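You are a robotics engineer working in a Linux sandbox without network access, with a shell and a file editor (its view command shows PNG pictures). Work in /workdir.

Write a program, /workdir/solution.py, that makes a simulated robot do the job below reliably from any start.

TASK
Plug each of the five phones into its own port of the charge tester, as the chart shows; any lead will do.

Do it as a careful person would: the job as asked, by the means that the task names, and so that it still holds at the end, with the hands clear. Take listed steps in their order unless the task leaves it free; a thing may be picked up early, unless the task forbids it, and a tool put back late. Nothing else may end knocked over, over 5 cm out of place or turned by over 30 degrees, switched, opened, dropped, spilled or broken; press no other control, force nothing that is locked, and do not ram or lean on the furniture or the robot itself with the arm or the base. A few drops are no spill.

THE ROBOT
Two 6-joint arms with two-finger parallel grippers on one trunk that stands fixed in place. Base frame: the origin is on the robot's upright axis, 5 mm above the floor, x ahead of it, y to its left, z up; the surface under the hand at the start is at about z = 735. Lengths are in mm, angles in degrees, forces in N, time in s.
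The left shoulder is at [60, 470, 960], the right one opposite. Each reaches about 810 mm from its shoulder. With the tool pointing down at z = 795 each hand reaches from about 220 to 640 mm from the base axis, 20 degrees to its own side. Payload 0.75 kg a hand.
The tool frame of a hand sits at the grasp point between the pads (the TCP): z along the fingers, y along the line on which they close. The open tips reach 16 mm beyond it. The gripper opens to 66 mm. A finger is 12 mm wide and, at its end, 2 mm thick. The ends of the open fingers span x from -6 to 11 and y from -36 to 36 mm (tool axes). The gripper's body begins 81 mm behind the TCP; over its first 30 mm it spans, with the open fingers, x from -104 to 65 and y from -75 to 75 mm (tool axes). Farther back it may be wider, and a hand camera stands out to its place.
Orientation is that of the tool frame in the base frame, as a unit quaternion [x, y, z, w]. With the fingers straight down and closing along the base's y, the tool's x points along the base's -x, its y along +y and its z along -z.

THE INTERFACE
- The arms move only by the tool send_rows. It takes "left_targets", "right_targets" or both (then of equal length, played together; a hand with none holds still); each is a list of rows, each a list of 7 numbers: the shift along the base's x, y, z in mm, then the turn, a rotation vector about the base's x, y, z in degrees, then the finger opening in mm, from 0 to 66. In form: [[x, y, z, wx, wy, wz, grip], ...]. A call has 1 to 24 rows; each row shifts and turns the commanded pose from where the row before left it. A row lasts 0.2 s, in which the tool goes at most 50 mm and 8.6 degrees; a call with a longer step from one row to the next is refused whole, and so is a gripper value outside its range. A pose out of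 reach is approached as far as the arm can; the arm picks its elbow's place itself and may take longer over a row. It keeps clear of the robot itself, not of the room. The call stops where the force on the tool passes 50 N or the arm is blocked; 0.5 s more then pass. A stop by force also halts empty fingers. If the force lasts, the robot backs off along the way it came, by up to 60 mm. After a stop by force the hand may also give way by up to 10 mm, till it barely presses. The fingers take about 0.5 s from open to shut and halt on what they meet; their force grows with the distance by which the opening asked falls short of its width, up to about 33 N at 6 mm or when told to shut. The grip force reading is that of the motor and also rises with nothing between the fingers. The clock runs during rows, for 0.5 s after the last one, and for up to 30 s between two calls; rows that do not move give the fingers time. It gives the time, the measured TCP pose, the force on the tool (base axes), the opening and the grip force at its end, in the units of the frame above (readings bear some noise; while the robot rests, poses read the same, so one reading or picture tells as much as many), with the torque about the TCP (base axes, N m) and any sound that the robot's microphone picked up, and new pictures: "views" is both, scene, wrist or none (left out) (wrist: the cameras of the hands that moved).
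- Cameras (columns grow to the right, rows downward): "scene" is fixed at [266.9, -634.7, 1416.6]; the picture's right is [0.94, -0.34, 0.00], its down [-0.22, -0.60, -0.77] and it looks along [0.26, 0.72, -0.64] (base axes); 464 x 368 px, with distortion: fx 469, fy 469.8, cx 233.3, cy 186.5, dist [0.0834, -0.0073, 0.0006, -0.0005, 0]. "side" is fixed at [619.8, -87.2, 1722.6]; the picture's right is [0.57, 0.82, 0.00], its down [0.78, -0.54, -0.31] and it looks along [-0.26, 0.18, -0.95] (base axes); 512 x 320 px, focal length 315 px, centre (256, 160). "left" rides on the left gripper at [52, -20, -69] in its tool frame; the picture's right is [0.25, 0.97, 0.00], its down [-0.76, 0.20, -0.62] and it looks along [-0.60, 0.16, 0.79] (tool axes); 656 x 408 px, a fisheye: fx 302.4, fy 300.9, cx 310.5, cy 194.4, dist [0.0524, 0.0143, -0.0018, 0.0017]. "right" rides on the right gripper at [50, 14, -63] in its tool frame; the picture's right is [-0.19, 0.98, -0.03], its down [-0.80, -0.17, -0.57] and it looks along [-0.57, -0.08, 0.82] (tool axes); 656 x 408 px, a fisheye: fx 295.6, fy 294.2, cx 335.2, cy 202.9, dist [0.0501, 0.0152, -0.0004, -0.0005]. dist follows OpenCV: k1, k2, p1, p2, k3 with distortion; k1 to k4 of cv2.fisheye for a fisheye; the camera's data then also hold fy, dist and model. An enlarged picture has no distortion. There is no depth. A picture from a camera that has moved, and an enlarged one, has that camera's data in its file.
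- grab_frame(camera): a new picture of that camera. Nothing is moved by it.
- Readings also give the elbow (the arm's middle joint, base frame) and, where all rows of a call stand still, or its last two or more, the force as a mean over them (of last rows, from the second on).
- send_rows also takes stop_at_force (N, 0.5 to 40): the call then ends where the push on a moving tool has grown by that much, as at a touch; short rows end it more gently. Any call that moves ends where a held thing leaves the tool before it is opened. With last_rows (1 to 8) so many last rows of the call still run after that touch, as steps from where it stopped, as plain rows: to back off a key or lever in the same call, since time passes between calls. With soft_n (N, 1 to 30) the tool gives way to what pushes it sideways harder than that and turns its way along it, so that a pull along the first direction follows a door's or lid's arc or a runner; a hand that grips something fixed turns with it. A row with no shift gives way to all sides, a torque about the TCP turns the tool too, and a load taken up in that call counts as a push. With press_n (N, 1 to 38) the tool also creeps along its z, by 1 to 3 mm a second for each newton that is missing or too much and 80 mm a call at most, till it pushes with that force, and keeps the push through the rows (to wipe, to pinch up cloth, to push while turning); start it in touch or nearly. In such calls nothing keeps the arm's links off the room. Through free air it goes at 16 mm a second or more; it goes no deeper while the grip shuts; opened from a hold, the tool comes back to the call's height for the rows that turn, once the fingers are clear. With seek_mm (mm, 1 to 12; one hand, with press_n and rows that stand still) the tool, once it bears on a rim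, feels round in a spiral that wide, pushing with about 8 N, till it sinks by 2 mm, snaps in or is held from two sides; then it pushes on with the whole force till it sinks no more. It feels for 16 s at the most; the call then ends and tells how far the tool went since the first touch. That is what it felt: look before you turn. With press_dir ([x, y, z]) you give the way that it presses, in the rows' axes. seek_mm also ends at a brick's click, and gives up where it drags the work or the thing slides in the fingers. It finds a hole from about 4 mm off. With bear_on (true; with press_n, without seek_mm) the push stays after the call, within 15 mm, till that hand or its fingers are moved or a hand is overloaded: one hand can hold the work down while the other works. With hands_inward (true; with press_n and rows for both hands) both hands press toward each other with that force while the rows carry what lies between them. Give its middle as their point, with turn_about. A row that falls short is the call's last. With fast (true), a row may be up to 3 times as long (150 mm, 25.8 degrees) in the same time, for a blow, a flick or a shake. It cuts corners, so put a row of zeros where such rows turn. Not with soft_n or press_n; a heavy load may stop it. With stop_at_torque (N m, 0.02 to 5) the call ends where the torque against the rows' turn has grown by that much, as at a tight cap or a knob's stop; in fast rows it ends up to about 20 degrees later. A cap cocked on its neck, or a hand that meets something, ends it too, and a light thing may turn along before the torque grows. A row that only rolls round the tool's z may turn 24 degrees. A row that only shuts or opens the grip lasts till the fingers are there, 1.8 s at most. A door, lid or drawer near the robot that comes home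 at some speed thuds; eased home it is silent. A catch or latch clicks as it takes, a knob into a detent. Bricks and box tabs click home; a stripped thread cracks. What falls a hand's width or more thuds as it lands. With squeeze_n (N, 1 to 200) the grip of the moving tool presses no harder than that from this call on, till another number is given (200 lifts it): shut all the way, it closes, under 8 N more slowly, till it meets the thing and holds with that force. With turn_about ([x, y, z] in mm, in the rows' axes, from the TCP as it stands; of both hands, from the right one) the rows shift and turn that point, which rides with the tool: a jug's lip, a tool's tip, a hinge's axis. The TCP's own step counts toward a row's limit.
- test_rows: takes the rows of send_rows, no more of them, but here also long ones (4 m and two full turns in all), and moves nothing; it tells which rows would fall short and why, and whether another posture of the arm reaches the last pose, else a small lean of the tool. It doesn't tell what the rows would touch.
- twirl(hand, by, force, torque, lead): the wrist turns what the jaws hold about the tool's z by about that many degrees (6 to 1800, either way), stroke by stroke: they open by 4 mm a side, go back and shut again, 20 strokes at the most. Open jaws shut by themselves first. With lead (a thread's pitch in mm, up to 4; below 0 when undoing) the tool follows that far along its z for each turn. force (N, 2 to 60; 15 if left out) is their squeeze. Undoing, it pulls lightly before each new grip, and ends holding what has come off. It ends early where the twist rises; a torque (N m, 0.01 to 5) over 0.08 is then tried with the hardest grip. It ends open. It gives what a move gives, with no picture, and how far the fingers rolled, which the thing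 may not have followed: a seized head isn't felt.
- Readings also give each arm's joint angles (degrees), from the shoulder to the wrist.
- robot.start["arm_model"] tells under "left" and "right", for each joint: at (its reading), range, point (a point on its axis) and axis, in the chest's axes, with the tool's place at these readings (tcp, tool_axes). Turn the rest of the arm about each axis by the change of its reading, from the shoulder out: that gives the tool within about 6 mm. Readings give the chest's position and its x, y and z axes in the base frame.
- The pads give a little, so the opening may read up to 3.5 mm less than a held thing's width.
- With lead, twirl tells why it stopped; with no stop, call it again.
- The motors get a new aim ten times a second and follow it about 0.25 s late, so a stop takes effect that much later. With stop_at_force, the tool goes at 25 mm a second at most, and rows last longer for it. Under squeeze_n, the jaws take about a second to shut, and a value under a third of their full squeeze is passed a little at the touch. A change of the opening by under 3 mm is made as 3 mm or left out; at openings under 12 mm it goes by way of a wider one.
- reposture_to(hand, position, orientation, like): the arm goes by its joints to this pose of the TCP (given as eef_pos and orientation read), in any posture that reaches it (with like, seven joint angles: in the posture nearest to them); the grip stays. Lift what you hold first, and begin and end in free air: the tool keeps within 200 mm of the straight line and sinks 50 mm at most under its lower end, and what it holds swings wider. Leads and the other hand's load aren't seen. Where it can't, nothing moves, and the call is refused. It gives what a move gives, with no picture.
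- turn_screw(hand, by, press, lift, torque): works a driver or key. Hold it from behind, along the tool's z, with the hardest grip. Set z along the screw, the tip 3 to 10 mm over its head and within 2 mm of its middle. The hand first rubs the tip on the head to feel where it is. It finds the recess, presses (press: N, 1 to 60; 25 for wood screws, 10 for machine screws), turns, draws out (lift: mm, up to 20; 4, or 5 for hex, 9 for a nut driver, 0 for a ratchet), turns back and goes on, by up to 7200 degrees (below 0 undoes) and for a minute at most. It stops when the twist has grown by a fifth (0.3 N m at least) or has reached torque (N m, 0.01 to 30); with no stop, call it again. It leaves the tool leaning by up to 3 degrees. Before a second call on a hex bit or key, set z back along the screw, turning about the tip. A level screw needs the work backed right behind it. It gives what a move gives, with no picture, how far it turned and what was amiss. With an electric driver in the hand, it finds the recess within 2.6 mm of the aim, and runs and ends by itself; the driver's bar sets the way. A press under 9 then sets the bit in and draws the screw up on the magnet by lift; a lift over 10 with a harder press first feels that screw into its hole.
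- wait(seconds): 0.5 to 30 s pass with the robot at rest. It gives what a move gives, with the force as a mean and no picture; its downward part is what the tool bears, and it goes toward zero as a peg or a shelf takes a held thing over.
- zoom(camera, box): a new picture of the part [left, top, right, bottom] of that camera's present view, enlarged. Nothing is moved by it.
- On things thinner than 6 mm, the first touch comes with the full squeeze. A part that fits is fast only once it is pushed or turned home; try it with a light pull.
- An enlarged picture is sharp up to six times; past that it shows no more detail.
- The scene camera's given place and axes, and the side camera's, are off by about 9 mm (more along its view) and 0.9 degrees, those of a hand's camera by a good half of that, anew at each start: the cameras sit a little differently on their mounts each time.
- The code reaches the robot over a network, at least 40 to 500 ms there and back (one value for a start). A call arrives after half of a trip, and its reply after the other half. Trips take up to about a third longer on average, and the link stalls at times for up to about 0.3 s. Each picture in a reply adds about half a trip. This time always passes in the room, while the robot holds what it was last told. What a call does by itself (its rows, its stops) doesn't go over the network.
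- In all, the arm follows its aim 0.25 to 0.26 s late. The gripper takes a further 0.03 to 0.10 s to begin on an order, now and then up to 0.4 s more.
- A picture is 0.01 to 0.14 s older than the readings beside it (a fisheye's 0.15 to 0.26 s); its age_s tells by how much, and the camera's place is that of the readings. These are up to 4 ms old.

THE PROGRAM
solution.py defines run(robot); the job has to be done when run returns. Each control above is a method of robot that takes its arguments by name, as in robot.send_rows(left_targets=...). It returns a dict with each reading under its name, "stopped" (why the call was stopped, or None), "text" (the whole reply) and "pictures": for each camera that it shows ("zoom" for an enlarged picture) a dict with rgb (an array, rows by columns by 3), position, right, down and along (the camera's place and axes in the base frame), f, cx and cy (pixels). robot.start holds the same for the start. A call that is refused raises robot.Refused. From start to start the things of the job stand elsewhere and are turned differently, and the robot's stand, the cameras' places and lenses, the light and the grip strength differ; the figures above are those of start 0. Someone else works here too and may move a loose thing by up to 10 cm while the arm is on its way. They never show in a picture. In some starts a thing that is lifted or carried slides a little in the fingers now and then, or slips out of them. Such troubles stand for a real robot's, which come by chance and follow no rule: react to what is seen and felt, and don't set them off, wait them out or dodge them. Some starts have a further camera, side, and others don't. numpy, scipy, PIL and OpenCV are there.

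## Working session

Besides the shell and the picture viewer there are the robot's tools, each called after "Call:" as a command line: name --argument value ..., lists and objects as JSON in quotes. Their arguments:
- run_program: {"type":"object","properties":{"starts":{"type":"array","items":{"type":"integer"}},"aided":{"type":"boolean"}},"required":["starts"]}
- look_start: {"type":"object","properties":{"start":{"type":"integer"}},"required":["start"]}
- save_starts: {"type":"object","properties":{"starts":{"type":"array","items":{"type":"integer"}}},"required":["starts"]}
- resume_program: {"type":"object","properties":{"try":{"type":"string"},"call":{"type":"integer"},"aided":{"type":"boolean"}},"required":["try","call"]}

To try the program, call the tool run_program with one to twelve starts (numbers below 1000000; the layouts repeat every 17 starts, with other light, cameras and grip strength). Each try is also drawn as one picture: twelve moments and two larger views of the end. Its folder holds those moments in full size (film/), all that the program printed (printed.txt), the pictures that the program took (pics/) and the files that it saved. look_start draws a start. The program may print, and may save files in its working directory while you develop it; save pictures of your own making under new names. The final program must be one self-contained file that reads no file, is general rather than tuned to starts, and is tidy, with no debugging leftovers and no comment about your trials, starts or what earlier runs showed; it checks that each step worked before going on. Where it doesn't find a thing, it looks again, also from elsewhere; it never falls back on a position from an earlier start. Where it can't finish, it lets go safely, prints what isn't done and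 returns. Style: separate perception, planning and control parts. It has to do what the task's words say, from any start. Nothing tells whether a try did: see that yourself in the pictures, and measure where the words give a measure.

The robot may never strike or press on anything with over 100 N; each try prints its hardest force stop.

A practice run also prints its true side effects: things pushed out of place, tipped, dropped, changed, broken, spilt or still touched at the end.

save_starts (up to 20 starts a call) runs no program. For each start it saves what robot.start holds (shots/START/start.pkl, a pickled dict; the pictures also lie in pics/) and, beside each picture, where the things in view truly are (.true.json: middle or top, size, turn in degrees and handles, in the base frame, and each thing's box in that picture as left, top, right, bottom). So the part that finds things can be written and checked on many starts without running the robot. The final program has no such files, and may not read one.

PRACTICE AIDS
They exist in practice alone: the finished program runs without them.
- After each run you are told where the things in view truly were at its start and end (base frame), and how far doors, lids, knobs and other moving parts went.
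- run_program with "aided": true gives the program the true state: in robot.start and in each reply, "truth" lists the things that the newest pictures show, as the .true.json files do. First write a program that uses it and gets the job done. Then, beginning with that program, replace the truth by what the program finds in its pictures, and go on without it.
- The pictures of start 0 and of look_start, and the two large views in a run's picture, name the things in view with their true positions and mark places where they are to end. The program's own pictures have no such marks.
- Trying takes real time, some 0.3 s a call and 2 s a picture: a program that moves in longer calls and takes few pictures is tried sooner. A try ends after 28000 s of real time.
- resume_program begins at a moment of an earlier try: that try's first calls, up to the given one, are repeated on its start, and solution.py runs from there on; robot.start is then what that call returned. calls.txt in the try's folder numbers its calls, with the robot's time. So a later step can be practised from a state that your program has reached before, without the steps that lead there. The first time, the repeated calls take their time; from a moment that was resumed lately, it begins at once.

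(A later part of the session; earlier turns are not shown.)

```bash
cd /workdir && cat src/d_find.py; cat dev/debug.py dev/e12.py
```

```text
# ======================================================================================================================
# Perception: finding things
# ======================================================================================================================

TABLE_GUESS = 737
PHONE_SOCKET_HEIGHT = 39.5


class BehindFingers:
    """A shape, less what the fingers hide of it."""

    def __init__(self, shape, frame, view, opening):
        self.shape, self.to_tool, self.fingers = shape, inverse(view.tool) @ frame, Fingers(opening)

    def outline(self, eye):
        points, tangents, weights = self.shape.outline(eye)
        hidden = self.fingers.hide(apply(self.to_tool, eye), apply(self.to_tool, points))
        return points, tangents, weights * np.where(hidden, 0.01, 1)


def in_sight(view, points, opening):
    to_tool = inverse(view.tool)
    return view.shows(points) & ~Fingers(opening).hide(apply(to_tool, view.eye), apply(to_tool, points))


def find_fingers(views, openings):
    """Where the fingers are seen, in the frame in which the tool is thought to be."""
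    sights = [(view, Fingers(opening)) for view, opening in zip(views, openings)]
    for view in views:
        view.camera = inverse(view.tool) @ view.camera
    rough = align(sights, np.eye(4), [5, 5, 5, 0, 0, 0, 0], count=500)
    return align(sights, rough.frame, [0.5, 0.5, 0.5, 0.7, 0.7, 0.7, 0])


def find_rims(view, kind, height, headings):
    fits = [align([(view, kind.rim)], frame, [1, 1, 0, 0, 0, 7, 0.07], count=80)
            for frame in scan(view, kind.rim, height, headings, tiles=5, most=20)]
    return [fit for fit in fits if fit.quality > 0.42]


def find_ports(views):
    """Five evenly spaced rims in a row, from left to right, each as (view, place); None if there are none."""
    found = [(view, fit.place) for view in views
             for fit in find_rims(view, WIDE, TABLE_GUESS + Rig.PORT_HEIGHT, [-20, -7, 7, 20])]
    places = np.array([place for _, place in found])
    best, least = None, 7
    for first, last in itertools.permutations(places, 2):
        length = np.linalg.norm(first - last)
        if 3.2 < length / Rig.PORT_PITCH < 5 and first[1] - last[1] > 0.75 * length:
            gaps = np.linalg.norm(np.linspace(first, last, 5)[:, None] - places, axis=2)
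            if gaps.min(1).sum() < least:
                best, least = [found[index] for index in gaps.argmin(1)], gaps.min(1).sum()
    return best


def case_colour(view, frame):
    return np.median(view.colours(apply(frame, grid((0,), (-18, -14, -10, 10, 14, 18), (-2, 0, 2)))), 0)


def find_phones(view, rig):
    """The sockets of phones that lie in line with the ports, each as (place, colour of the case)."""
    found = []
    for fit in find_rims(view, SLIM, rig.table + PHONE_SOCKET_HEIGHT, [heading_of(rig.frame)]):
        behind, across, _ = apply(inverse(rig.frame), fit.place)
        case = case_colour(view, fit.frame)
        mouth = np.median(view.colours(apply(fit.frame, grid((0,), (-3, -1, 1, 3), (-0.7, 0, 0.7)))), 0)
        if abs(behind) < 22 and abs(across) > 100 and case.max() > 1.25 * mouth.max() + 8:
            found.append((fit.place, case))
    return found


def find_socket(view, socket, scale, opening, spread, least=0.7):
    """The fit of a socket near its expected place, or None where too little of it shows."""
    if in_sight(view, apply(socket.frame, socket.kind.rim.lines[0] * 1.2), opening).mean() < least:
        return None
    shape = BehindFingers(socket.kind.rim, socket.frame, view, opening)
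    fit = align([(view, shape)], socket.frame, [0, spread, spread, 0.7, 0, 0, 0.02], scale, count=400)
    return fit if fit.quality > 0.47 else None


def chroma(colour):
    """Hue and saturation as a point in a plane."""
    hue, saturation, _ = cv2.cvtColor(np.float32([[colour]]), cv2.COLOR_RGB2HSV)[0, 0]
    return saturation * np.array([np.cos(np.radians(hue)), np.sin(np.radians(hue))])


def read_chart(view):
    """The colours of the chart's column of five swatches, from the top down; None if it doesn't show."""
    plain = (np.linalg.norm(view.edges(1), axis=2) < 0.25).astype(np.uint8)
    _, labels, stats, middles = cv2.connectedComponentsWithStats(plain, connectivity=4)
    patches = []
    for label in np.flatnonzero((stats[:, 4] > 150) & (stats[:, 4] < 9000)):
        sides = sorted(cv2.minAreaRect(np.argwhere(labels == label))[1])
        if stats[label, 4] > 0.78 * sides[0] * sides[1] and 1.4 * sides[0] < sides[1] < 4.5 * sides[0]:
            patches.append(label)
    down = -unit(view.camera[2, :2])
    best, least = None, 0.1
    for top, bottom in itertools.permutations(patches, 2):
        span = middles[bottom] - middles[top]
        if unit(span) @ down > 0.8:
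            gaps = np.linalg.norm(np.linspace(middles[top], middles[bottom], 5)[:, None] - middles[patches], axis=2)
            column = np.array(patches)[gaps.argmin(1)]
            unevenness = gaps.min(1).max() / np.linalg.norm(span)
            if unevenness < least and stats[column, 4].max() < 2.2 * stats[column, 4].min():
                colours = [np.median(view.rgb[labels == label], 0) for label in column]
                if min(np.linalg.norm(chroma(a) - chroma(b)) for a, b in itertools.combinations(colours, 2)) > 0.1:
                    best, least = colours, unevenness
    return best


def match_colours(swatches, cases):
    """For each swatch, the index of the phone of that colour."""
    costs = [[np.sum((chroma(swatch) - chroma(case)) ** 2) for case in cases] for swatch in swatches]
    return linear_sum_assignment(costs)[1]


@dataclass(eq=False)
class Plug:
    kind: Kind
    colour: str
    frame: np.ndarray
    scale: float
    merit: float = 0
    marks: np.ndarray = None

    @property
    def place(self):
        return self.frame[:3, 3]

    @property
    def half(self):
        return self.kind.plug.half * self.scale

    @property
    def corners(self):
        x, y, z = self.half
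        return apply(self.frame, grid((-x - 5, 0, x + 5), (-y, y), (z,)))

    @property
    def footprint(self):
        x, y, _ = self.half
        return apply(self.frame, grid(np.arange(-x, x + 6), np.linspace(-y, y, 14), (0,)))

    def __str__(self):
        return f"{self.colour} {self.kind.name} plug"


def table_colour(view, place):
    spots = grid(np.arange(-35, 36, 5), np.arange(-35, 36, 5), (-4,)) + place
    colours = view.colours(spots)[view.shows(spots)]
    return np.median(colours[colours.sum(1) >= np.percentile(colours.sum(1), 40)], 0)


def colour_name(colours, table):
    hue, saturation, value = cv2.cvtColor(np.float32([[np.median(colours, 0) / (table + 1)]]), cv2.COLOR_RGB2HSV)[0, 0]
    if saturation < 0.25 or saturation * value < 0.14:
        return "black" if value < 0.63 else "white"
    names = ("red", "orange", "yellow", "green", "blue", "purple", "pink", "red")
    return names[np.searchsorted((12, 40, 75, 202, 242, 305, 345), hue)]


def judge_plug(view, kind, fit, scale):
    """The plug that a fit stands for. Its sleeve tells its colour, since its flat top may mirror the light."""
    x, y, z = kind.plug.half * fit.scale
    table = table_colour(view, fit.place)
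    top, sleeve = (colour_name(view.colours(apply(fit.frame, spots)), table)
                   for spots in (grid(np.linspace(3 - x, x - 3, 6), np.linspace(2.5 - y, y - 2.5, 5), (z,)),
                                 grid(-x - np.arange(2, 9), (-0.8, 0, 0.8), (1,))))
    return Plug(kind, sleeve, fit.frame, scale, fit.quality - 0.12 * (top != sleeve) - 0.06 * (sleeve == "white"))


def find_plugs(view, rig, opening, known):
    """The plugs in a view of the table; those that are known are looked for with special care."""
    candidates = []
    for kind in (WIDE, SLIM):
        shape, scale = PlainTopped(kind.plug), rig.scale(kind)
        height = rig.table + kind.plug.half[2] * scale
        guesses = [(frame, 1.5) for frame in scan(view, shape, height, np.arange(-180, 180, 10), scale, 4, 36)]
        guesses += [(level((*plug.place[:2], height), heading_of(plug.frame)), 3) for plug in known if plug.kind is kind]
        for frame, spread in guesses:
            if not rig.covers(frame[:3, 3]) and in_sight(view, Plug(kind, "", frame, scale).corners, opening).all():
                fit = align([(view, shape)], frame, [spread, spread, 0, 0, 0, 6, 0.015], scale, count=100)
                candidates.append(judge_plug(view, kind, fit, scale))
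    plugs = []
    for plug in sorted(candidates, key=lambda plug: -plug.merit):
        if plug.merit > 0.28 and all(np.linalg.norm(plug.place - other.place) > 11 for other in plugs):
            plugs.append(plug)
    return plugs


def find_marks(view, rig, opening):
    """The spots of the table at which something narrow lies, and for each how far it may be a shadow's fringe."""
    shrink = 1.5 * np.linalg.norm(view.on_level(view.centre, rig.table) - view.eye) / view.focal
    image = cv2.GaussianBlur(cv2.resize(view.rgb, None, fx=shrink, fy=shrink, interpolation=cv2.INTER_AREA), (0, 0), 0.7)
    broad, thin = (cv2.getStructuringElement(cv2.MORPH_ELLIPSE, (n, n)) for n in (35, 11))
    ground = cv2.medianBlur(image.astype(np.uint8), 75) + np.float32(1)
    share = image / np.minimum(cv2.morphologyEx(image, cv2.MORPH_CLOSE, broad) + 1, 1.1 * ground)
    grey = image.mean(2)
    coloured = (share.min(2) < 0.72 * share.max(2)) & (np.ptp(share, axis=2) > 0.15)
    bright = (grey > 1.07 * cv2.morphologyEx(grey, cv2.MORPH_OPEN, thin)) & (grey > 0.97 * ground.mean(2))
    mask = cv2.morphologyEx(np.uint8(coloured | bright | (share.mean(2) < 0.52)), cv2.MORPH_OPEN, np.ones((2, 2)))
    _, labels, stats, _ = cv2.connectedComponentsWithStats(mask)
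    rows, columns = np.nonzero(mask & (stats[labels, 4] > 60))
    spots = view.on_level(np.c_[columns, rows] / shrink - 0.5, rig.table + 2)
    keep = in_sight(view, spots, opening - 2) & ~rig.covers(spots, 3)
    return spots[keep], np.where(coloured[rows, columns], 1.3, 3)[keep]


class Bench:
    """What is known of the loose plugs and of all else that lies on the table."""

    def __init__(self, rig):
        self.rig, self.candidates, self.mistaken = rig, [], []
        self.marks, self.watched = np.zeros((0, 3)), []

    def take_in(self, view, opening, place):
        plugs = find_plugs(view, self.rig, opening, self.candidates)
        marks, fringes = find_marks(view, self.rig, opening)
        for plug in plugs:
            plug.merit -= 0.08 * sum(np.linalg.norm(plug.place - place) < 8 for place in self.mistaken)
            near, to_plug = np.linalg.norm(marks - plug.place, axis=1) < 50, inverse(plug.frame)
            spots = apply(to_plug, marks[near])
            own = np.any([part.hides(apply(to_plug, view.eye) / plug.scale, spots / plug.scale, fringes[near])
                          for part in plug.kind.plug.parts], 0)
            others = [apply(to_plug, other.footprint) for other in plugs if other is not plug and other.merit > 0.4]
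            plug.marks = np.vstack([spots[~own], *others])
        self.candidates = plugs + [old for old in self.candidates if not in_sight(view, old.corners, opening).all()
                                   and all(np.linalg.norm(old.place - plug.place) > 11 for plug in plugs)]
        self.marks = np.vstack([self.marks[~in_sight(view, self.marks, opening)], marks[::4]]
                               + [plug.footprint[::2] for plug in plugs])
        self.watched.append(place)

    def is_fresh(self, place):
        """Whether a place was looked at from above since anything was last touched."""
        return any(np.linalg.norm((place - other)[:2]) < 50 for other in self.watched)

    def loose_plugs(self):
        """The best candidate for each (colour, kind) that is not plugged in."""
        seated = [(socket.lead, socket.kind) for socket in self.rig.sockets]
        return {(plug.colour, plug.kind): plug for plug in sorted(self.candidates, key=lambda plug: plug.merit)
                if (plug.colour, plug.kind) not in seated}


def fit_plug(views, opening, plug, frame, spread):
    return align([(view, BehindFingers(plug.kind.plug, frame, view, opening)) for view in views], frame, spread,
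                 plug.scale)


def find_held_plug(view, opening, plug, hold):
    """A held plug's pose in the tool's frame, near the one that it had; None if it doesn't show."""
    best, most = None, 0.33
    for ahead, pitch in ((0, 0), (0, -9), (0, 9), (4, 0), (-4, 0), (0, -20), (0, 20)):
        guess = view.tool @ hold @ pose((ahead, 0, 0), (0, pitch, 0))
        fit = fit_plug([view], opening, plug, guess, [1.2, 0.3, 0.8, 0.8, 2.5, 0.8, 0])
        merit = fit.quality - 0.004 * np.linalg.norm(difference(fit.frame, view.tool @ hold))
        if merit > most:
            best, most = inverse(view.tool) @ fit.frame, merit
        if most > 0.55:
            break
    return best


class Noseless:
    """The shape of a plug that is plugged in."""

    def __init__(self, shape):
        self.shape = shape

    def outline(self, eye):
        outline = self.shape.outline(eye)
        return tuple(part[outline[0][:, 0] < self.shape.half[0] + 0.2] for part in outline)


def find_seated_plug(view, socket, scale):
    """How far the plug in a socket stands out from its home, or None if there is none."""
    home = socket.frame @ pose((-socket.kind.plug.half[0] * scale, 0, 0))
    fits = [align([(view, Noseless(socket.kind.plug))], home @ pose((-out, 0, 0)), [2, 0.8, 0.25, 1, 1, 1, 0.005], scale)
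            for out in (0, 5, 12)]
    best = max(fits, key=lambda fit: fit.quality)
    return best if best.quality > 0.33 else None




# ---- debugging layer
import pickle, time, traceback, sys
np.set_printoptions(precision=2, suppress=True, linewidth=220)
LOG = []
def nview(): return sum(l['kind'] == 'view' for l in LOG)
def truth_near(p):
    T=[t for t in SPY.truth or [] if 'plug' in t['name']]
    if not T: return ''
    t=min(T,key=lambda t:np.linalg.norm(np.array(t['centre'])-p)); return t['name'][:4],t['centre'],t['yaw']+90,t['tilt']
def hook(owner, name):
    def deco(f):
        if owner is None:
            old = globals()[name]; globals()[name] = lambda *a, **k: f(old, *a, **k)
        else:
            old = getattr(owner, name); setattr(owner, name, lambda *a, **k: f(old, *a, **k))
    return deco
@hook(Arm, 'send')
def _(old, self, rows, **k):
    try: return old(self, rows, **k)
    finally: LOG.append(dict(kind='send', h=self.name, q=self.angles.copy(), aim=self.aim, width=self.width, snap=self.snapped))
@hook(Arm, 'look')
def _(old, self, place, half):
    v = old(self, place, half); v.index = nview()
    LOG.append(dict(kind='view', h=self.name, q=self.angles.copy(), png=cv2.imencode('.jpg', v.rgb.astype(np.uint8), [cv2.IMWRITE_JPEG_QUALITY, 97, cv2.IMWRITE_JPEG_SAMPLING_FACTOR, cv2.IMWRITE_JPEG_SAMPLING_FACTOR_444])[1], f=v.focal, c=v.centre,
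                    camera=v.camera, tool=v.tool, width=self.width, tag=sys._getframe(2).f_code.co_name, truth=SPY.truth, place=np.array(place), index=v.index, call=SPY.calls))
    return v
def logfit(what, v, plug, frame, **k): LOG.append(dict(kind='fit', what=what, view=v.index, k=plug.kind.name, col=plug.colour, frame=frame.copy(), scale=plug.scale, **k))
def rel(a, b): return difference(inverse(a) @ b, np.eye(4))
@hook(None, 'find_plugs')
def _(old, v, *a):
    P = old(v, *a)
    for p in P: logfit('top', v, p, p.frame, text='%s %.2f' % (p.colour[:3], p.merit), merit=p.merit)
    print('  top', v.index, ' '.join('%s-%s:%.2f' % (p.colour[:3], p.kind.name[0], p.merit) for p in P)); return P
@hook(None, 'fit_plug')
def _(old, views, opening, plug, frame, spread):
    fit = old(views, opening, plug, frame, spread); SPY.fits.append(fit)
    if sys._getframe(2).f_code.co_name == 'sight':
        logfit('lying', views[-1], plug, fit.frame, text='%.2f' % fit.quality, q=fit.quality); print('   lying', views[-1].index, 'q %.2f s %.3f' % (fit.quality, fit.scale), rel(frame, fit.frame))
    return fit
@hook(None, 'find_held_plug')
def _(old, v, opening, plug, hold):
    SPY.fits = []; h = old(v, opening, plug, hold); q = max(f.quality for f in SPY.fits)
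    logfit('held', v, plug, v.tool @ (hold if h is None else h), prior=v.tool @ hold, text='%.2f' % q, q=q)
    print('   held', v.index, 'q %.2f/%d' % (q, len(SPY.fits)), None if h is None else rel(hold, h), truth_near(v.tool[:3, 3])); return h
@hook(None, 'find_seated_plug')
def _(old, v, socket, scale):
    fit = old(v, socket, scale); home = socket.frame @ pose((-socket.kind.plug.half[0] * scale, 0, 0))
    logfit('seated', v, Plug(socket.kind, str(socket.lead), home, scale), fit.frame if fit else home, home=home)
    print('   seat', v.index, socket.name, fit and 'q %.2f %s' % (fit.quality, rel(home, fit.frame)[:3])); return fit
@hook(Grasp, 'land')
def _(old, g):
    try: old(g)
    finally: print('   landed %.1f' % (apply(g.arm.tool, CORNER)[2] - g.rig.table), 'miss', (inverse(g.plug.frame)[:3, :3] @ (apply(g.arm.tool, CORNER) - apply(g.pinch.landing(g.rig.table), CORNER)))[:2], 'plug z %.1f' % (g.plug.place[2] - g.plug.half[2] - g.rig.table))
@hook(Grasp, 'close')
def _(old, g):
    try: old(g)
    finally: print('   width', g.arm.width, 'excess %.2f' % (g.arm.width + PAD_GIVE - g.pinch.width))
@hook(Insertion, 'sight')
def _(old, s):
    m = s.mouth.copy(); r = old(s); print('   mouth', r, rel(m, s.mouth)[:3]); return r
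@hook(Insertion, 'touch')
def _(old, s):
    SPY.ins = s; SPY.trail = []; t = old(s); print('   touch aim', (inverse(s.mouth) @ t @ s.tip)[1:3, 3], ' '.join(SPY.trail)); SPY.trail = []; return t
@hook(Insertion, 'press')
def _(old, s, *a):
    SPY.ins = s; SPY.trail = []; r = None
    try: r = old(s, *a); return r
    finally: print('   press', r, ' '.join(SPY.trail)); SPY.ins = None
@hook(Glide, 'advance')
def _(old, g, *a, **k):
    old(g, *a, **k)
    if SPY.ins: SPY.trail.append(('%dN' % k['force'] if k.get('force') else '') + '(%.1f %.1f %.1f)' % tuple(SPY.ins.offset) + '*' * g.arm.snapped)
@hook(Job, 'carry_out')
def _(old, job, s):
    p = s.pinch; SPY.ins = None
    print('STEP', job.steps, 'call', SPY.calls, p.plug, 'at', p.plug.place[:2].round(), round(heading_of(p.plug.frame)), s.arm.name, p.part, round(p.along), 'lean', p.lean * p.facing, 'gaps', p.gaps.round(1), 'cost %.1f' % s.cost, '->',
          s.socket.name if s.rest is None else 'REST %s %d' % (s.rest[:2, 3].round(), heading_of(s.rest)))
    old(job, s)
class Spy:
    def __init__(s, robot): s.robot = robot; s.start = robot.start; s.Refused = robot.Refused; s.truth = robot.start.get('truth'); s.last = robot.start; s.calls = 0; s.ins = None; s.fits = []
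    def __getattr__(s, name):
        def call(**k):
            r = getattr(s.robot, name)(**k); s.calls += 1
            if r.get('truth'): s.truth = r['truth']
            if 'left_eef_pos' in r: s.last = r
            extra = [l for l in r['text'].split('\n') if name not in ('zoom', 'grab_frame') and not l.startswith(('t:', 'left_', 'right_', 'chest', 'stops so')) and 'joints allow' not in l and l != 'heard: snap']
            if extra: print('   [call %d]' % s.calls, extra)
            return r
        return call
def run(robot):
    global SPY
    SPY = Spy(robot); t = time.time()
    try: body(SPY)
    except Exception: traceback.print_exc(file=sys.stdout)
    finally: pickle.dump(({k: v for k, v in robot.start.items() if k != 'pictures'}, LOG), open('log.pkl', 'wb'))
    print('calls', SPY.calls, 'real %.0f cpu %.0f sim %.0f' % (time.time() - t, time.process_time(), SPY.last['t']))
    print(' ' * 3000)
def body(robot):
    arms=[Arm(robot,'left'),Arm(robot,'right')]
    for a in arms: a.park()
    job=Job(arms); rig=job.rig
    print('rig',rig.values[:7],'table %.1f'%rig.table,'chart',[int(apply(inverse(rig.frame),p.frame[:3,3])[1]) for _,p in job.pairs])
    LOG.append(dict(kind='rig',values=rig.values,errors=[a.model.errors for a in arms],mounts=[a.mount for a in arms]))
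    job.finish()
    for a in arms: a.park()
    print('RESULT empty',[s.name for s in job.empty_sockets],'steps',job.steps,'sweeps',job.sweeps,[(a.lead,b.lead) for a,b in job.pairs])
```

```bash
cd /workdir && cut -c1-200 runs/014_start0/printed.txt
```

```text
rig [506.04   7.86 776.83   8.14  31.67   3.78  -1.3 ] table 735.3 chart [218, 299, -216, 138, -136]
  top 34 pur-w:0.58 pur-s:0.53
  top 35 gre-s:0.60 pur-w:0.58 pur-s:0.48
  top 36 gre-s:0.60 gre-w:0.60 bla-s:0.58 bla-s:0.50 pur-w:0.35
  top 37 gre-w:0.63 bla-s:0.58 blu-s:0.55 bla-w:0.55 blu-w:0.52 whi-s:0.34
  top 38 blu-s:0.59 whi-w:0.51 whi-s:0.42
  top 39 whi-w:0.59
STEP 0 call 104 blue slim plug at [419. 133.] -16 left body -3 lean 28 gaps [15.8 16. ] cost 0.0 -> the phone for port 1
   lying 40 q 0.69 s 0.994 [ 0.74  0.73 -0.71 -0.08  0.97  0.55]
   lying 41 q 0.65 s 0.987 [-0.64 -0.13  1.03  0.27 -0.51  0.05]
   landed 0.5 miss [0.19 1.09] plug z 0.3
   width 10.6 excess -0.25
   held 42 q 0.63/1 [ 0.21 -0.06  0.26  0.32  0.19  0.11] ('slim', [444.0, 211.0, 772.0], 8.0, 90)
   mouth True [ 0.    0.31 -0.24]
   touch aim [ 0. -0.] (-9.0 0.4 -0.6) (-4.0 -0.5 0.4) (-0.0 -0.8 -0.3)
   press True 2N(2.4 -0.3 -0.4) 2N(2.4 -0.2 -0.5) 6N(5.4 0.3 -0.3) 6N(7.1 0.6 -0.6)* 8N(8.1 0.8 -0.7) (7.7 0.6 -0.4)
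   seat 43 the phone for port 1 q 0.76 [ 0.77  0.28 -0.01]
  top 44 gre-s:0.64 gre-w:0.61 bla-s:0.38 pur-s:0.33
STEP 1 call 135 green slim plug at [464. -51.] 0 right body -3 lean 28 gaps [16. 16.] cost 0.0 -> the phone for port 3
   lying 45 q 0.77 s 0.974 [ 0.15  0.5  -0.38 -0.88 -2.38  0.28]
   lying 46 q 0.71 s 0.974 [-0.26  0.01  0.49  0.53  1.89 -0.06]
   landed -0.0 miss [0.8  0.01] plug z 0.1
   width 10.6 excess 0.00
   held 47 q 0.58/1 [ 0.64  0.08 -0.19  0.15  0.36 -0.05] ('slim', [504.0, -211.0, 771.0], 8.0, 89)
   mouth True [0.   0.08 0.08]
   touch aim [ 0. -0.] (-8.5 1.1 -0.3) (-3.9 -0.9 -0.5) (0.8 1.1 0.0)
   press True 2N(1.3 1.3 -0.1) 6N(4.2 0.5 0.1) 6N(4.5 0.5 -0.1) 10N(7.0 0.7 -0.1)* 12N(7.1 0.8 -0.1) (6.9 0.5 -0.2)
   seat 48 the phone for port 3 q 0.75 [ 0.43 -0.14  0.09]
  top 49 gre-w:0.56 bla-s:0.55 bla-w:0.53 blu-w:0.48
  top 50 bla-s:0.59 bla-w:0.57 gre-w:0.56 blu-w:0.34
STEP 2 call 168 black slim plug at [364.  29.] 12 left body -3 lean 28 gaps [16. 16.] cost 0.0 -> the phone for port 4
   lying 51 q 0.65 s 0.981 [ 0.21  0.25  0.22 -3.57 -1.04 -0.5 ]
   lying 52 q 0.59 s 0.980 [-0.42 -0.17  0.57 -0.23  0.17 -0.  ]
   landed 1.0 miss [0.97 0.85] plug z 0.8
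   width 10.6 excess 0.00
   held 53 q 0.52/7 [0.15 0.03 0.28 0.3  1.67 0.33] ('slim', [456.0, 131.0, 771.0], 8.0, 88)
   mouth True [ 0.    0.02 -0.3 ]
   touch aim [ 0. -0.] (-8.8 -0.4 -0.6) (-4.7 0.4 0.6) (0.3 -0.3 -0.3)
   press True 2N(1.9 -0.2 -0.5) 2N(1.9 -0.1 -0.5) 6N(3.3 0.3 -0.6) 6N(3.6 0.3 -0.6) 10N(7.9 0.9 -0.6)* 12N(8.3 0.8 -1.0) (7.8 0.2 -0.2)
   seat 54 the phone for port 4 q 0.56 [ 0.46 -0.31 -0.02]
  top 55 blu-w:0.59 whi-w:0.53 whi-s:0.48
STEP 3 call 197 white slim plug at [438. 238.] 3 left body -3 lean 34 gaps [16.  11.9] cost 0.0 -> the phone for port 2
   lying 56 q 0.66 s 0.979 [ 1.07  0.82 -0.18 -1.8  -0.69 -0.43]
   lying 57 q 0.65 s 0.980 [-0.21 -0.1   0.23  0.83  0.66  0.19]
   landed 1.9 miss [2.84 0.  ] plug z 0.1
   width 10.6 excess 0.00
   held 58 q 0.66/1 [-0.79 -0.09  0.57  1.03  0.79  0.09] ('slim', [435.0, 290.0, 773.0], 7.0, 90)
   mouth True [0.   0.21 0.09]
   touch aim [-0. -0.] (-8.3 0.4 0.2) (-4.1 0.9 -0.4) (0.7 -0.3 -0.3)
   press True 2N(2.2 0.0 -0.5) 2N(2.6 -0.1 -0.7) 6N(4.0 0.3 -0.5) 6N(6.0 0.5 -0.4) 6N(6.1 0.4 -0.5) 10N(8.3 0.8 -0.8)* 12N(8.5 0.8 -1.0) (8.3 0.6 -0.8)
   seat 59 the phone for port 2 q 0.70 [ 0.68  0.29 -0.05]
  top 60 gre-w:0.56 bla-w:0.55 blu-w:0.38
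  top 61 gre-w:0.60 pur-w:0.56 bla-w:0.54
STEP 4 call 231 green wide plug at [422.  15.] 50 right body -3 lean 28 gaps [16. 16.] cost 0.0 -> port 3
   lying 62 q 0.74 s 0.984 [ 0.59  0.14 -0.78 -2.01  0.33 -0.3 ]
   lying 63 q 0.70 s 0.985 [ 0.02 -0.03  0.03  0.47  0.08  0.12]
   landed -0.3 miss [0.3  0.71] plug z -0.8
   width 14.7 excess 0.01
   held 64 q 0.65/1 [ 1.36 -0.01  0.05 -0.1  -0.02 -0.38] ('wide', [469.0, 4.0, 774.0], 8.0, 90)
   mouth True [-0.    0.05  0.21]
   touch aim [ 0. -0.] (-8.5 1.4 0.2) (-4.4 -0.7 -0.4) (1.2 -0.6 -0.7)
   press True 2N(2.5 -0.5 -0.6) 2N(3.5 -0.1 -0.5) 6N(5.5 0.6 -0.3) 6N(8.2 0.4 -0.4) 6N(10.3 0.5 -0.5)* 8N(10.5 0.3 -0.5) (10.3 0.0 -0.7)
   seat 65 port 3 q 0.73 [0.62 0.18 0.11]
  top 66 bla-w:0.54 blu-w:0.39
STEP 5 call 263 black wide plug at [420.  54.] -67 left body -4 lean 15 gaps [16. 16.] cost 3.0 -> REST [394.  13.] 8
   lying 67 q 0.64 s 0.988 [-0.02 -0.66 -0.29 -2.4   0.48 -0.68]
   lying 68 q 0.61 s 0.982 [-0.23 -0.06  0.52 -0.47 -1.35 -0.38]
   landed 0.4 miss [ 0.55 -0.3 ] plug z 0.2
   width 14.7 excess 0.01
  top 69 bla-w:0.55 blu-s:0.29
  top 70 bla-w:0.51
STEP 6 call 282 black wide plug at [402.   9.] -53 left sleeve -23 lean 15 gaps [16. 16.] cost 3.0 -> REST [375. -26.] 8
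   lying 71 q 0.58 s 0.990 [ 0.42 -0.62 -0.13 -2.55  0.15 -0.19]
   lying 72 q 0.54 s 0.988 [-0.66 -0.17  0.95 -0.07  1.64  0.2 ]
   landed 0.4 miss [-0.31 -0.47] plug z 0.8
   width 4.5 excess -0.15
  top 73 bla-w:0.60 bla-w:0.29 bla-w:0.29
STEP 7 call 302 black wide plug at [368. -46.] -57 right body -3 lean 22 gaps [16. 16.] cost 0.8 -> port 4
   lying 74 q 0.69 s 0.984 [ 0.01 -0.14 -0.68 -0.92 -0.22 -0.43]
   lying 75 q 0.66 s 0.987 [ 0.97 -0.12 -1.04 -0.31  0.94 -0.22]
   landed -0.5 miss [0.98 0.54] plug z -1.7
   width 14.7 excess 0.01
   held 76 q 0.59/1 [ 0.31 -0.36  0.4  -0.02  0.48 -0.43] ('wide', [469.0, -29.0, 773.0], 8.0, 89)
   mouth True [-0.    0.11  0.18]
   touch aim [0. 0.] (-10.3 0.7 -1.7) (-4.1 0.1 0.0) (1.3 -0.0 -0.4)
   press True 2N(4.6 -0.4 -0.9) 2N(5.5 -0.1 -1.0) 6N(10.6 -0.2 -0.9)* 8N(11.2 -0.1 -1.1) (11.2 -0.5 -1.2)
   seat 77 port 4 q 0.50 [ 0.68  0.36 -0.01]
  top 78 pur-w:0.61 pur-s:0.57 pur-w:0.31 bla-s:0.28
STEP 8 call 329 purple wide plug at [ 455. -172.] -9 right body -3 lean 28 gaps [16.   1.6] cost 7.8 -> port 5
   lying 79 q 0.76 s 0.986 [ 0.28  0.18 -0.32 -0.62 -0.63 -0.02]
   lying 80 q 0.71 s 0.987 [-0.21  0.05  0.26  0.52  0.07  0.21]
   landed 0.5 miss [-0.34  0.32] plug z -0.1
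   width 14.7 excess 0.01
   held 81 q 0.66/1 [ 1.71 -0.03  0.07  0.34  0.36  0.12] ('wide', [476.0, -61.0, 771.0], 8.0, 89)
   mouth True [0.   0.07 0.  ]
   touch aim [ 0. -0.] (-9.9 0.3 -1.8) (-4.1 1.0 -0.3) (0.8 0.0 -0.0)
   press True 2N(3.6 -0.4 -0.2) 2N(5.3 0.0 -0.2) 2N(5.6 0.1 -0.3) 6N(8.3 0.4 -0.2) 6N(10.2 0.5 -0.2)* 8N(10.3 0.5 -0.2) (10.0 0.1 -0.1)
   seat 82 port 5 q 0.76 [0.66 0.07 0.08]
  top 83 pur-s:0.55 bla-w:0.31
STEP 9 call 358 purple slim plug at [ 479. -199.] -3 right body -3 lean 10 gaps [16.   4.3] cost 3.6 -> the phone for port 5
   lying 84 q 0.74 s 0.979 [ 0.24  0.42 -0.11 -0.47 -0.75 -0.19]
   lying 85 q 0.63 s 0.980 [-0.73 -0.02  1.43 -2.76  1.75 -0.23]
   landed 0.4 miss [-0.57 -0.59] plug z 1.3
   width 10.6 excess 0.00
   held 86 q 0.53/7 [ 1.34  0.07 -0.71 -0.11  0.99 -0.33] ('slim', [491.0, -132.0, 769.0], 8.0, 91)
   mouth False [0. 0. 0.]
   touch aim [-0.  0.] (-9.9 0.6 -0.8) (-3.3 -0.5 -1.2) (0.7 0.3 -0.6)
   press True 2N(2.8 0.8 -0.6) 2N(3.3 0.6 -0.8) 6N(7.6 0.3 -0.2)* 8N(7.9 0.4 -0.5) (7.6 0.2 -0.5)
   seat 87 the phone for port 5 q 0.77 [-0.6   0.12  0.1 ]
  top 88 whi-s:0.34 whi-w:0.33 whi-s:0.29
  top 89 whi-s:0.34 bla-w:0.29
  top 90 blu-w:0.43 bla-w:0.32 whi-s:0.31 whi-s:0.30 bla-s:0.29
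  top 91 blu-w:0.47 whi-w:0.45 bla-s:0.38 whi-s:0.33 bla-s:0.32 bla-w:0.32
  top 92 bla-w:0.39 whi-s:0.34 whi-w:0.31 bla-w:0.28 bla-s:0.28
  top 93 whi-w:0.48
  top 94 blu-w:0.47
  top 95 blu-w:0.48 whi-s:0.29 whi-s:0.29
STEP 10 call 401 blue wide plug at [456. 149.] -32 left sleeve -23 lean 15 gaps [16.   1.2] cost 11.0 -> REST [375. 144.] 8
   lying 96 q 0.72 s 0.987 [-0.77  0.4  -0.45 -1.08  0.49  0.01]
   lying 97 q 0.62 s 0.984 [-0.31 -0.13  0.58  1.11  0.53  0.27]
   landed -0.1 miss [-0.4  -0.38] plug z 0.1
   width 4.3 excess -0.35
  top 98 blu-w:0.44 bla-w:0.32 bla-w:0.32 whi-s:0.29
  top 99 blu-w:0.54 whi-w:0.29
STEP 11 call 418 blue wide plug at [409. 102.] -54 left nose 15 lean 15 gaps [16. 16.] cost 3.0 -> REST [414.  52.] 8
   lying 100 q 0.55 s 0.985 [ 0.3  -0.3  -0.35 -2.74  0.24 -0.42]
   lying 101 q 0.53 s 0.987 [ 0.17  0.04 -0.29 -1.09 -1.21 -0.27]
   landed 0.8 miss [ 2.6  -0.55] plug z -0.6
   width 10.6 excess -0.23
  top 102 blu-w:0.61
  top 103 blu-w:0.54 bla-s:0.35 whi-s:0.30 whi-s:0.29
STEP 12 call 437 blue wide plug at [417.  56.] -35 left nose 15 lean 15 gaps [16. 16.] cost 3.8 -> REST [373. -14.] 8
   lying 104 q 0.63 s 0.988 [-0.19 -0.37 -0.16 -2.13  2.23  0.36]
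   lying 105 q 0.59 s 0.981 [-0.4  -0.15  1.03  0.4   0.25  0.02]
   landed 0.3 miss [ 1.21 -1.32] plug z 0.9
   width 10.6 excess -0.23
  top 106 blu-w:0.58 bla-s:0.37 bla-w:0.36 bla-w:0.29
  top 107 blu-w:0.58 whi-w:0.30 whi-s:0.28
STEP 13 call 459 blue wide plug at [373. -10.] -40 right nose 15 lean 15 gaps [16. 16.] cost 4.5 -> REST [323. -21.] 8
   lying 108 q 0.75 s 0.985 [-0.42 -0.07 -0.44 -0.59  5.32  1.98]
   lying 109 q 0.72 s 0.987 [-0.3   0.13  0.66  1.52  1.37  0.06]
   landed -0.6 miss [ 1.75 -0.15] plug z 0.2
   width 10.6 excess -0.23
   [call 468] ['stopped in row 8 (right hand): the held thing left the tool; the commanded pose is now the measured one']
Trying anew, since the right arm was stopped: stopped in row 8 (right hand): the held thing left the tool; the commanded pose is now the measured one.
  top 110 blu-w:0.59 bla-s:0.37 bla-w:0.37 bla-w:0.31
  top 111 blu-w:0.57 bla-w:0.30 whi-s:0.30 whi-s:0.30
STEP 14 call 477 blue wide plug at [368. -12.] -49 right nose 15 lean 15 gaps [16. 16.] cost 7.0 -> REST [325. -33.] 8
   lying 112 q 0.75 s 0.988 [-0.03 -0.26 -0.28  0.63  6.56  2.98]
   lying 113 q 0.73 s 0.990 [-0.15  0.08  0.31  0.07  1.32 -0.17]
   landed -0.8 miss [ 1.   -0.88] plug z 0.0
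   width 10.6 excess -0.23
  top 114 blu-w:0.61 whi-s:0.31 whi-s:0.30
  top 115 blu-w:0.60 bla-s:0.33 bla-w:0.29
STEP 15 call 494 blue wide plug at [344. -41.] -28 left body -3 lean 28 gaps [16.   2.4] cost 6.7 -> port 1
   lying 116 q 0.70 s 0.993 [ 0.94  0.01  0.37  3.85  6.67 -0.36]
   lying 117 q 0.65 s 0.984 [-1.88 -0.34  2.04  1.33  0.97  0.3 ]
   landed 1.4 miss [ 1.43 -1.16] plug z 2.6
   width 14.8 excess 0.11
   held 118 q 0.64/1 [-0.29  0.09  0.54  2.57  0.87 -0.15] ('wide', [464.0, 53.0, 775.0], 7.0, 90)
   mouth True [-0.   0.   0.1]
   touch aim [ 0. -0.] (-5.8 1.2 2.6) (-3.4 0.2 0.4) (0.7 -1.8 0.6)
   press False 2N(1.1 -2.8 -0.5) 6N(1.2 -2.9 -0.8) (0.8 -3.8 0.0)
   held 119 q 0.66/1 [ 0.19  0.03 -0.1   0.37 -0.01  0.15] ('wide', [464.0, 54.0, 776.0], 8.0, 91)
   mouth True [-0.    0.05  0.01]
   [call 522] ['heard: pop']
   touch aim [-0.  0.] (-8.2 0.8 -0.7) (-3.5 -0.3 0.2) (0.7 -0.2 -0.2)
   press True 2N(2.3 -0.1 -0.5) 2N(3.2 0.1 -0.2) 6N(5.1 0.6 -0.4) 6N(5.1 0.6 -0.5) 10N(9.5 1.0 -0.7)* 12N(10.2 0.9 -0.8) (9.9 0.4 -0.4)
   seat 120 port 1 q 0.73 [ 0.52  0.17 -0.01]
  top 121 bla-s:0.29 bla-s:0.28
  top 122 
  top 123 blu-w:0.31
  top 124 blu-s:0.55
  top 125 blu-s:0.57 whi-w:0.33
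  top 126 
  top 127 
  top 128 whi-s:0.32
  top 129 
  top 130 bla-w:0.29
  top 131 blu-s:0.56 bla-w:0.35 bla-w:0.30 bla-w:0.28
  top 132 whi-w:0.31 bla-w:0.28
  top 133 whi-s:0.35 bla-w:0.31
  top 134 bla-w:0.29
  top 135 
  top 136 blu-s:0.58
  top 137 blu-s:0.57 whi-w:0.38 bla-w:0.29
  top 138 whi-w:0.31
  top 139 whi-s:0.35 whi-w:0.34
  top 140 whi-s:0.31 bla-w:0.29
  top 141 bla-w:0.36 bla-w:0.33 bla-s:0.30 bla-w:0.30
  top 142 blu-s:0.54 whi-w:0.45 bla-s:0.32 whi-s:0.29 bla-w:0.29 bla-w:0.29 whi-w:0.28
  top 143 blu-s:0.53 whi-s:0.35 bla-w:0.31 whi-s:0.30
  top 144 whi-w:0.48
  top 145 bla-s:0.28
  top 146 
  top 147 blu-w:0.31
  top 148 blu-s:0.54
  top 149 blu-s:0.59 whi-w:0.34
  top 150 
  top 151 
  top 152 whi-s:0.31 bla-s:0.28
  top 153 whi-w:0.28
  top 154 bla-s:0.30
  top 155 blu-s:0.57 bla-w:0.33 bla-w:0.30 bla-w:0.30
  top 156 whi-w:0.31 bla-w:0.30
  top 157 whi-s:0.37 bla-w:0.31
  top 158 bla-w:0.30 bla-w:0.29 bla-w:0.28
  top 159 
  top 160 blu-s:0.52
  top 161 blu-s:0.54 whi-w:0.39
  top 162 whi-w:0.34
  top 163 whi-w:0.34 whi-w:0.32
  top 164 whi-s:0.31 bla-w:0.29
  top 165 bla-s:0.34 bla-s:0.30 bla-w:0.30 bla-w:0.29
  top 166 blu-s:0.53 whi-w:0.45 bla-w:0.33 blu-s:0.29 whi-s:0.28 whi-w:0.28
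  top 167 blu-s:0.54 whi-s:0.33 bla-w:0.29 whi-w:0.29
  top 168 whi-w:0.46
RESULT empty ['port 2'] steps 16 sweeps 10 [('blue', 'blue'), (None, 'white'), ('green', 'green'), ('black', 'black'), ('purple', 'purple')]
calls 666 real 1759 cpu 299 sim 1420
                                                                                                                                                                                                        
```

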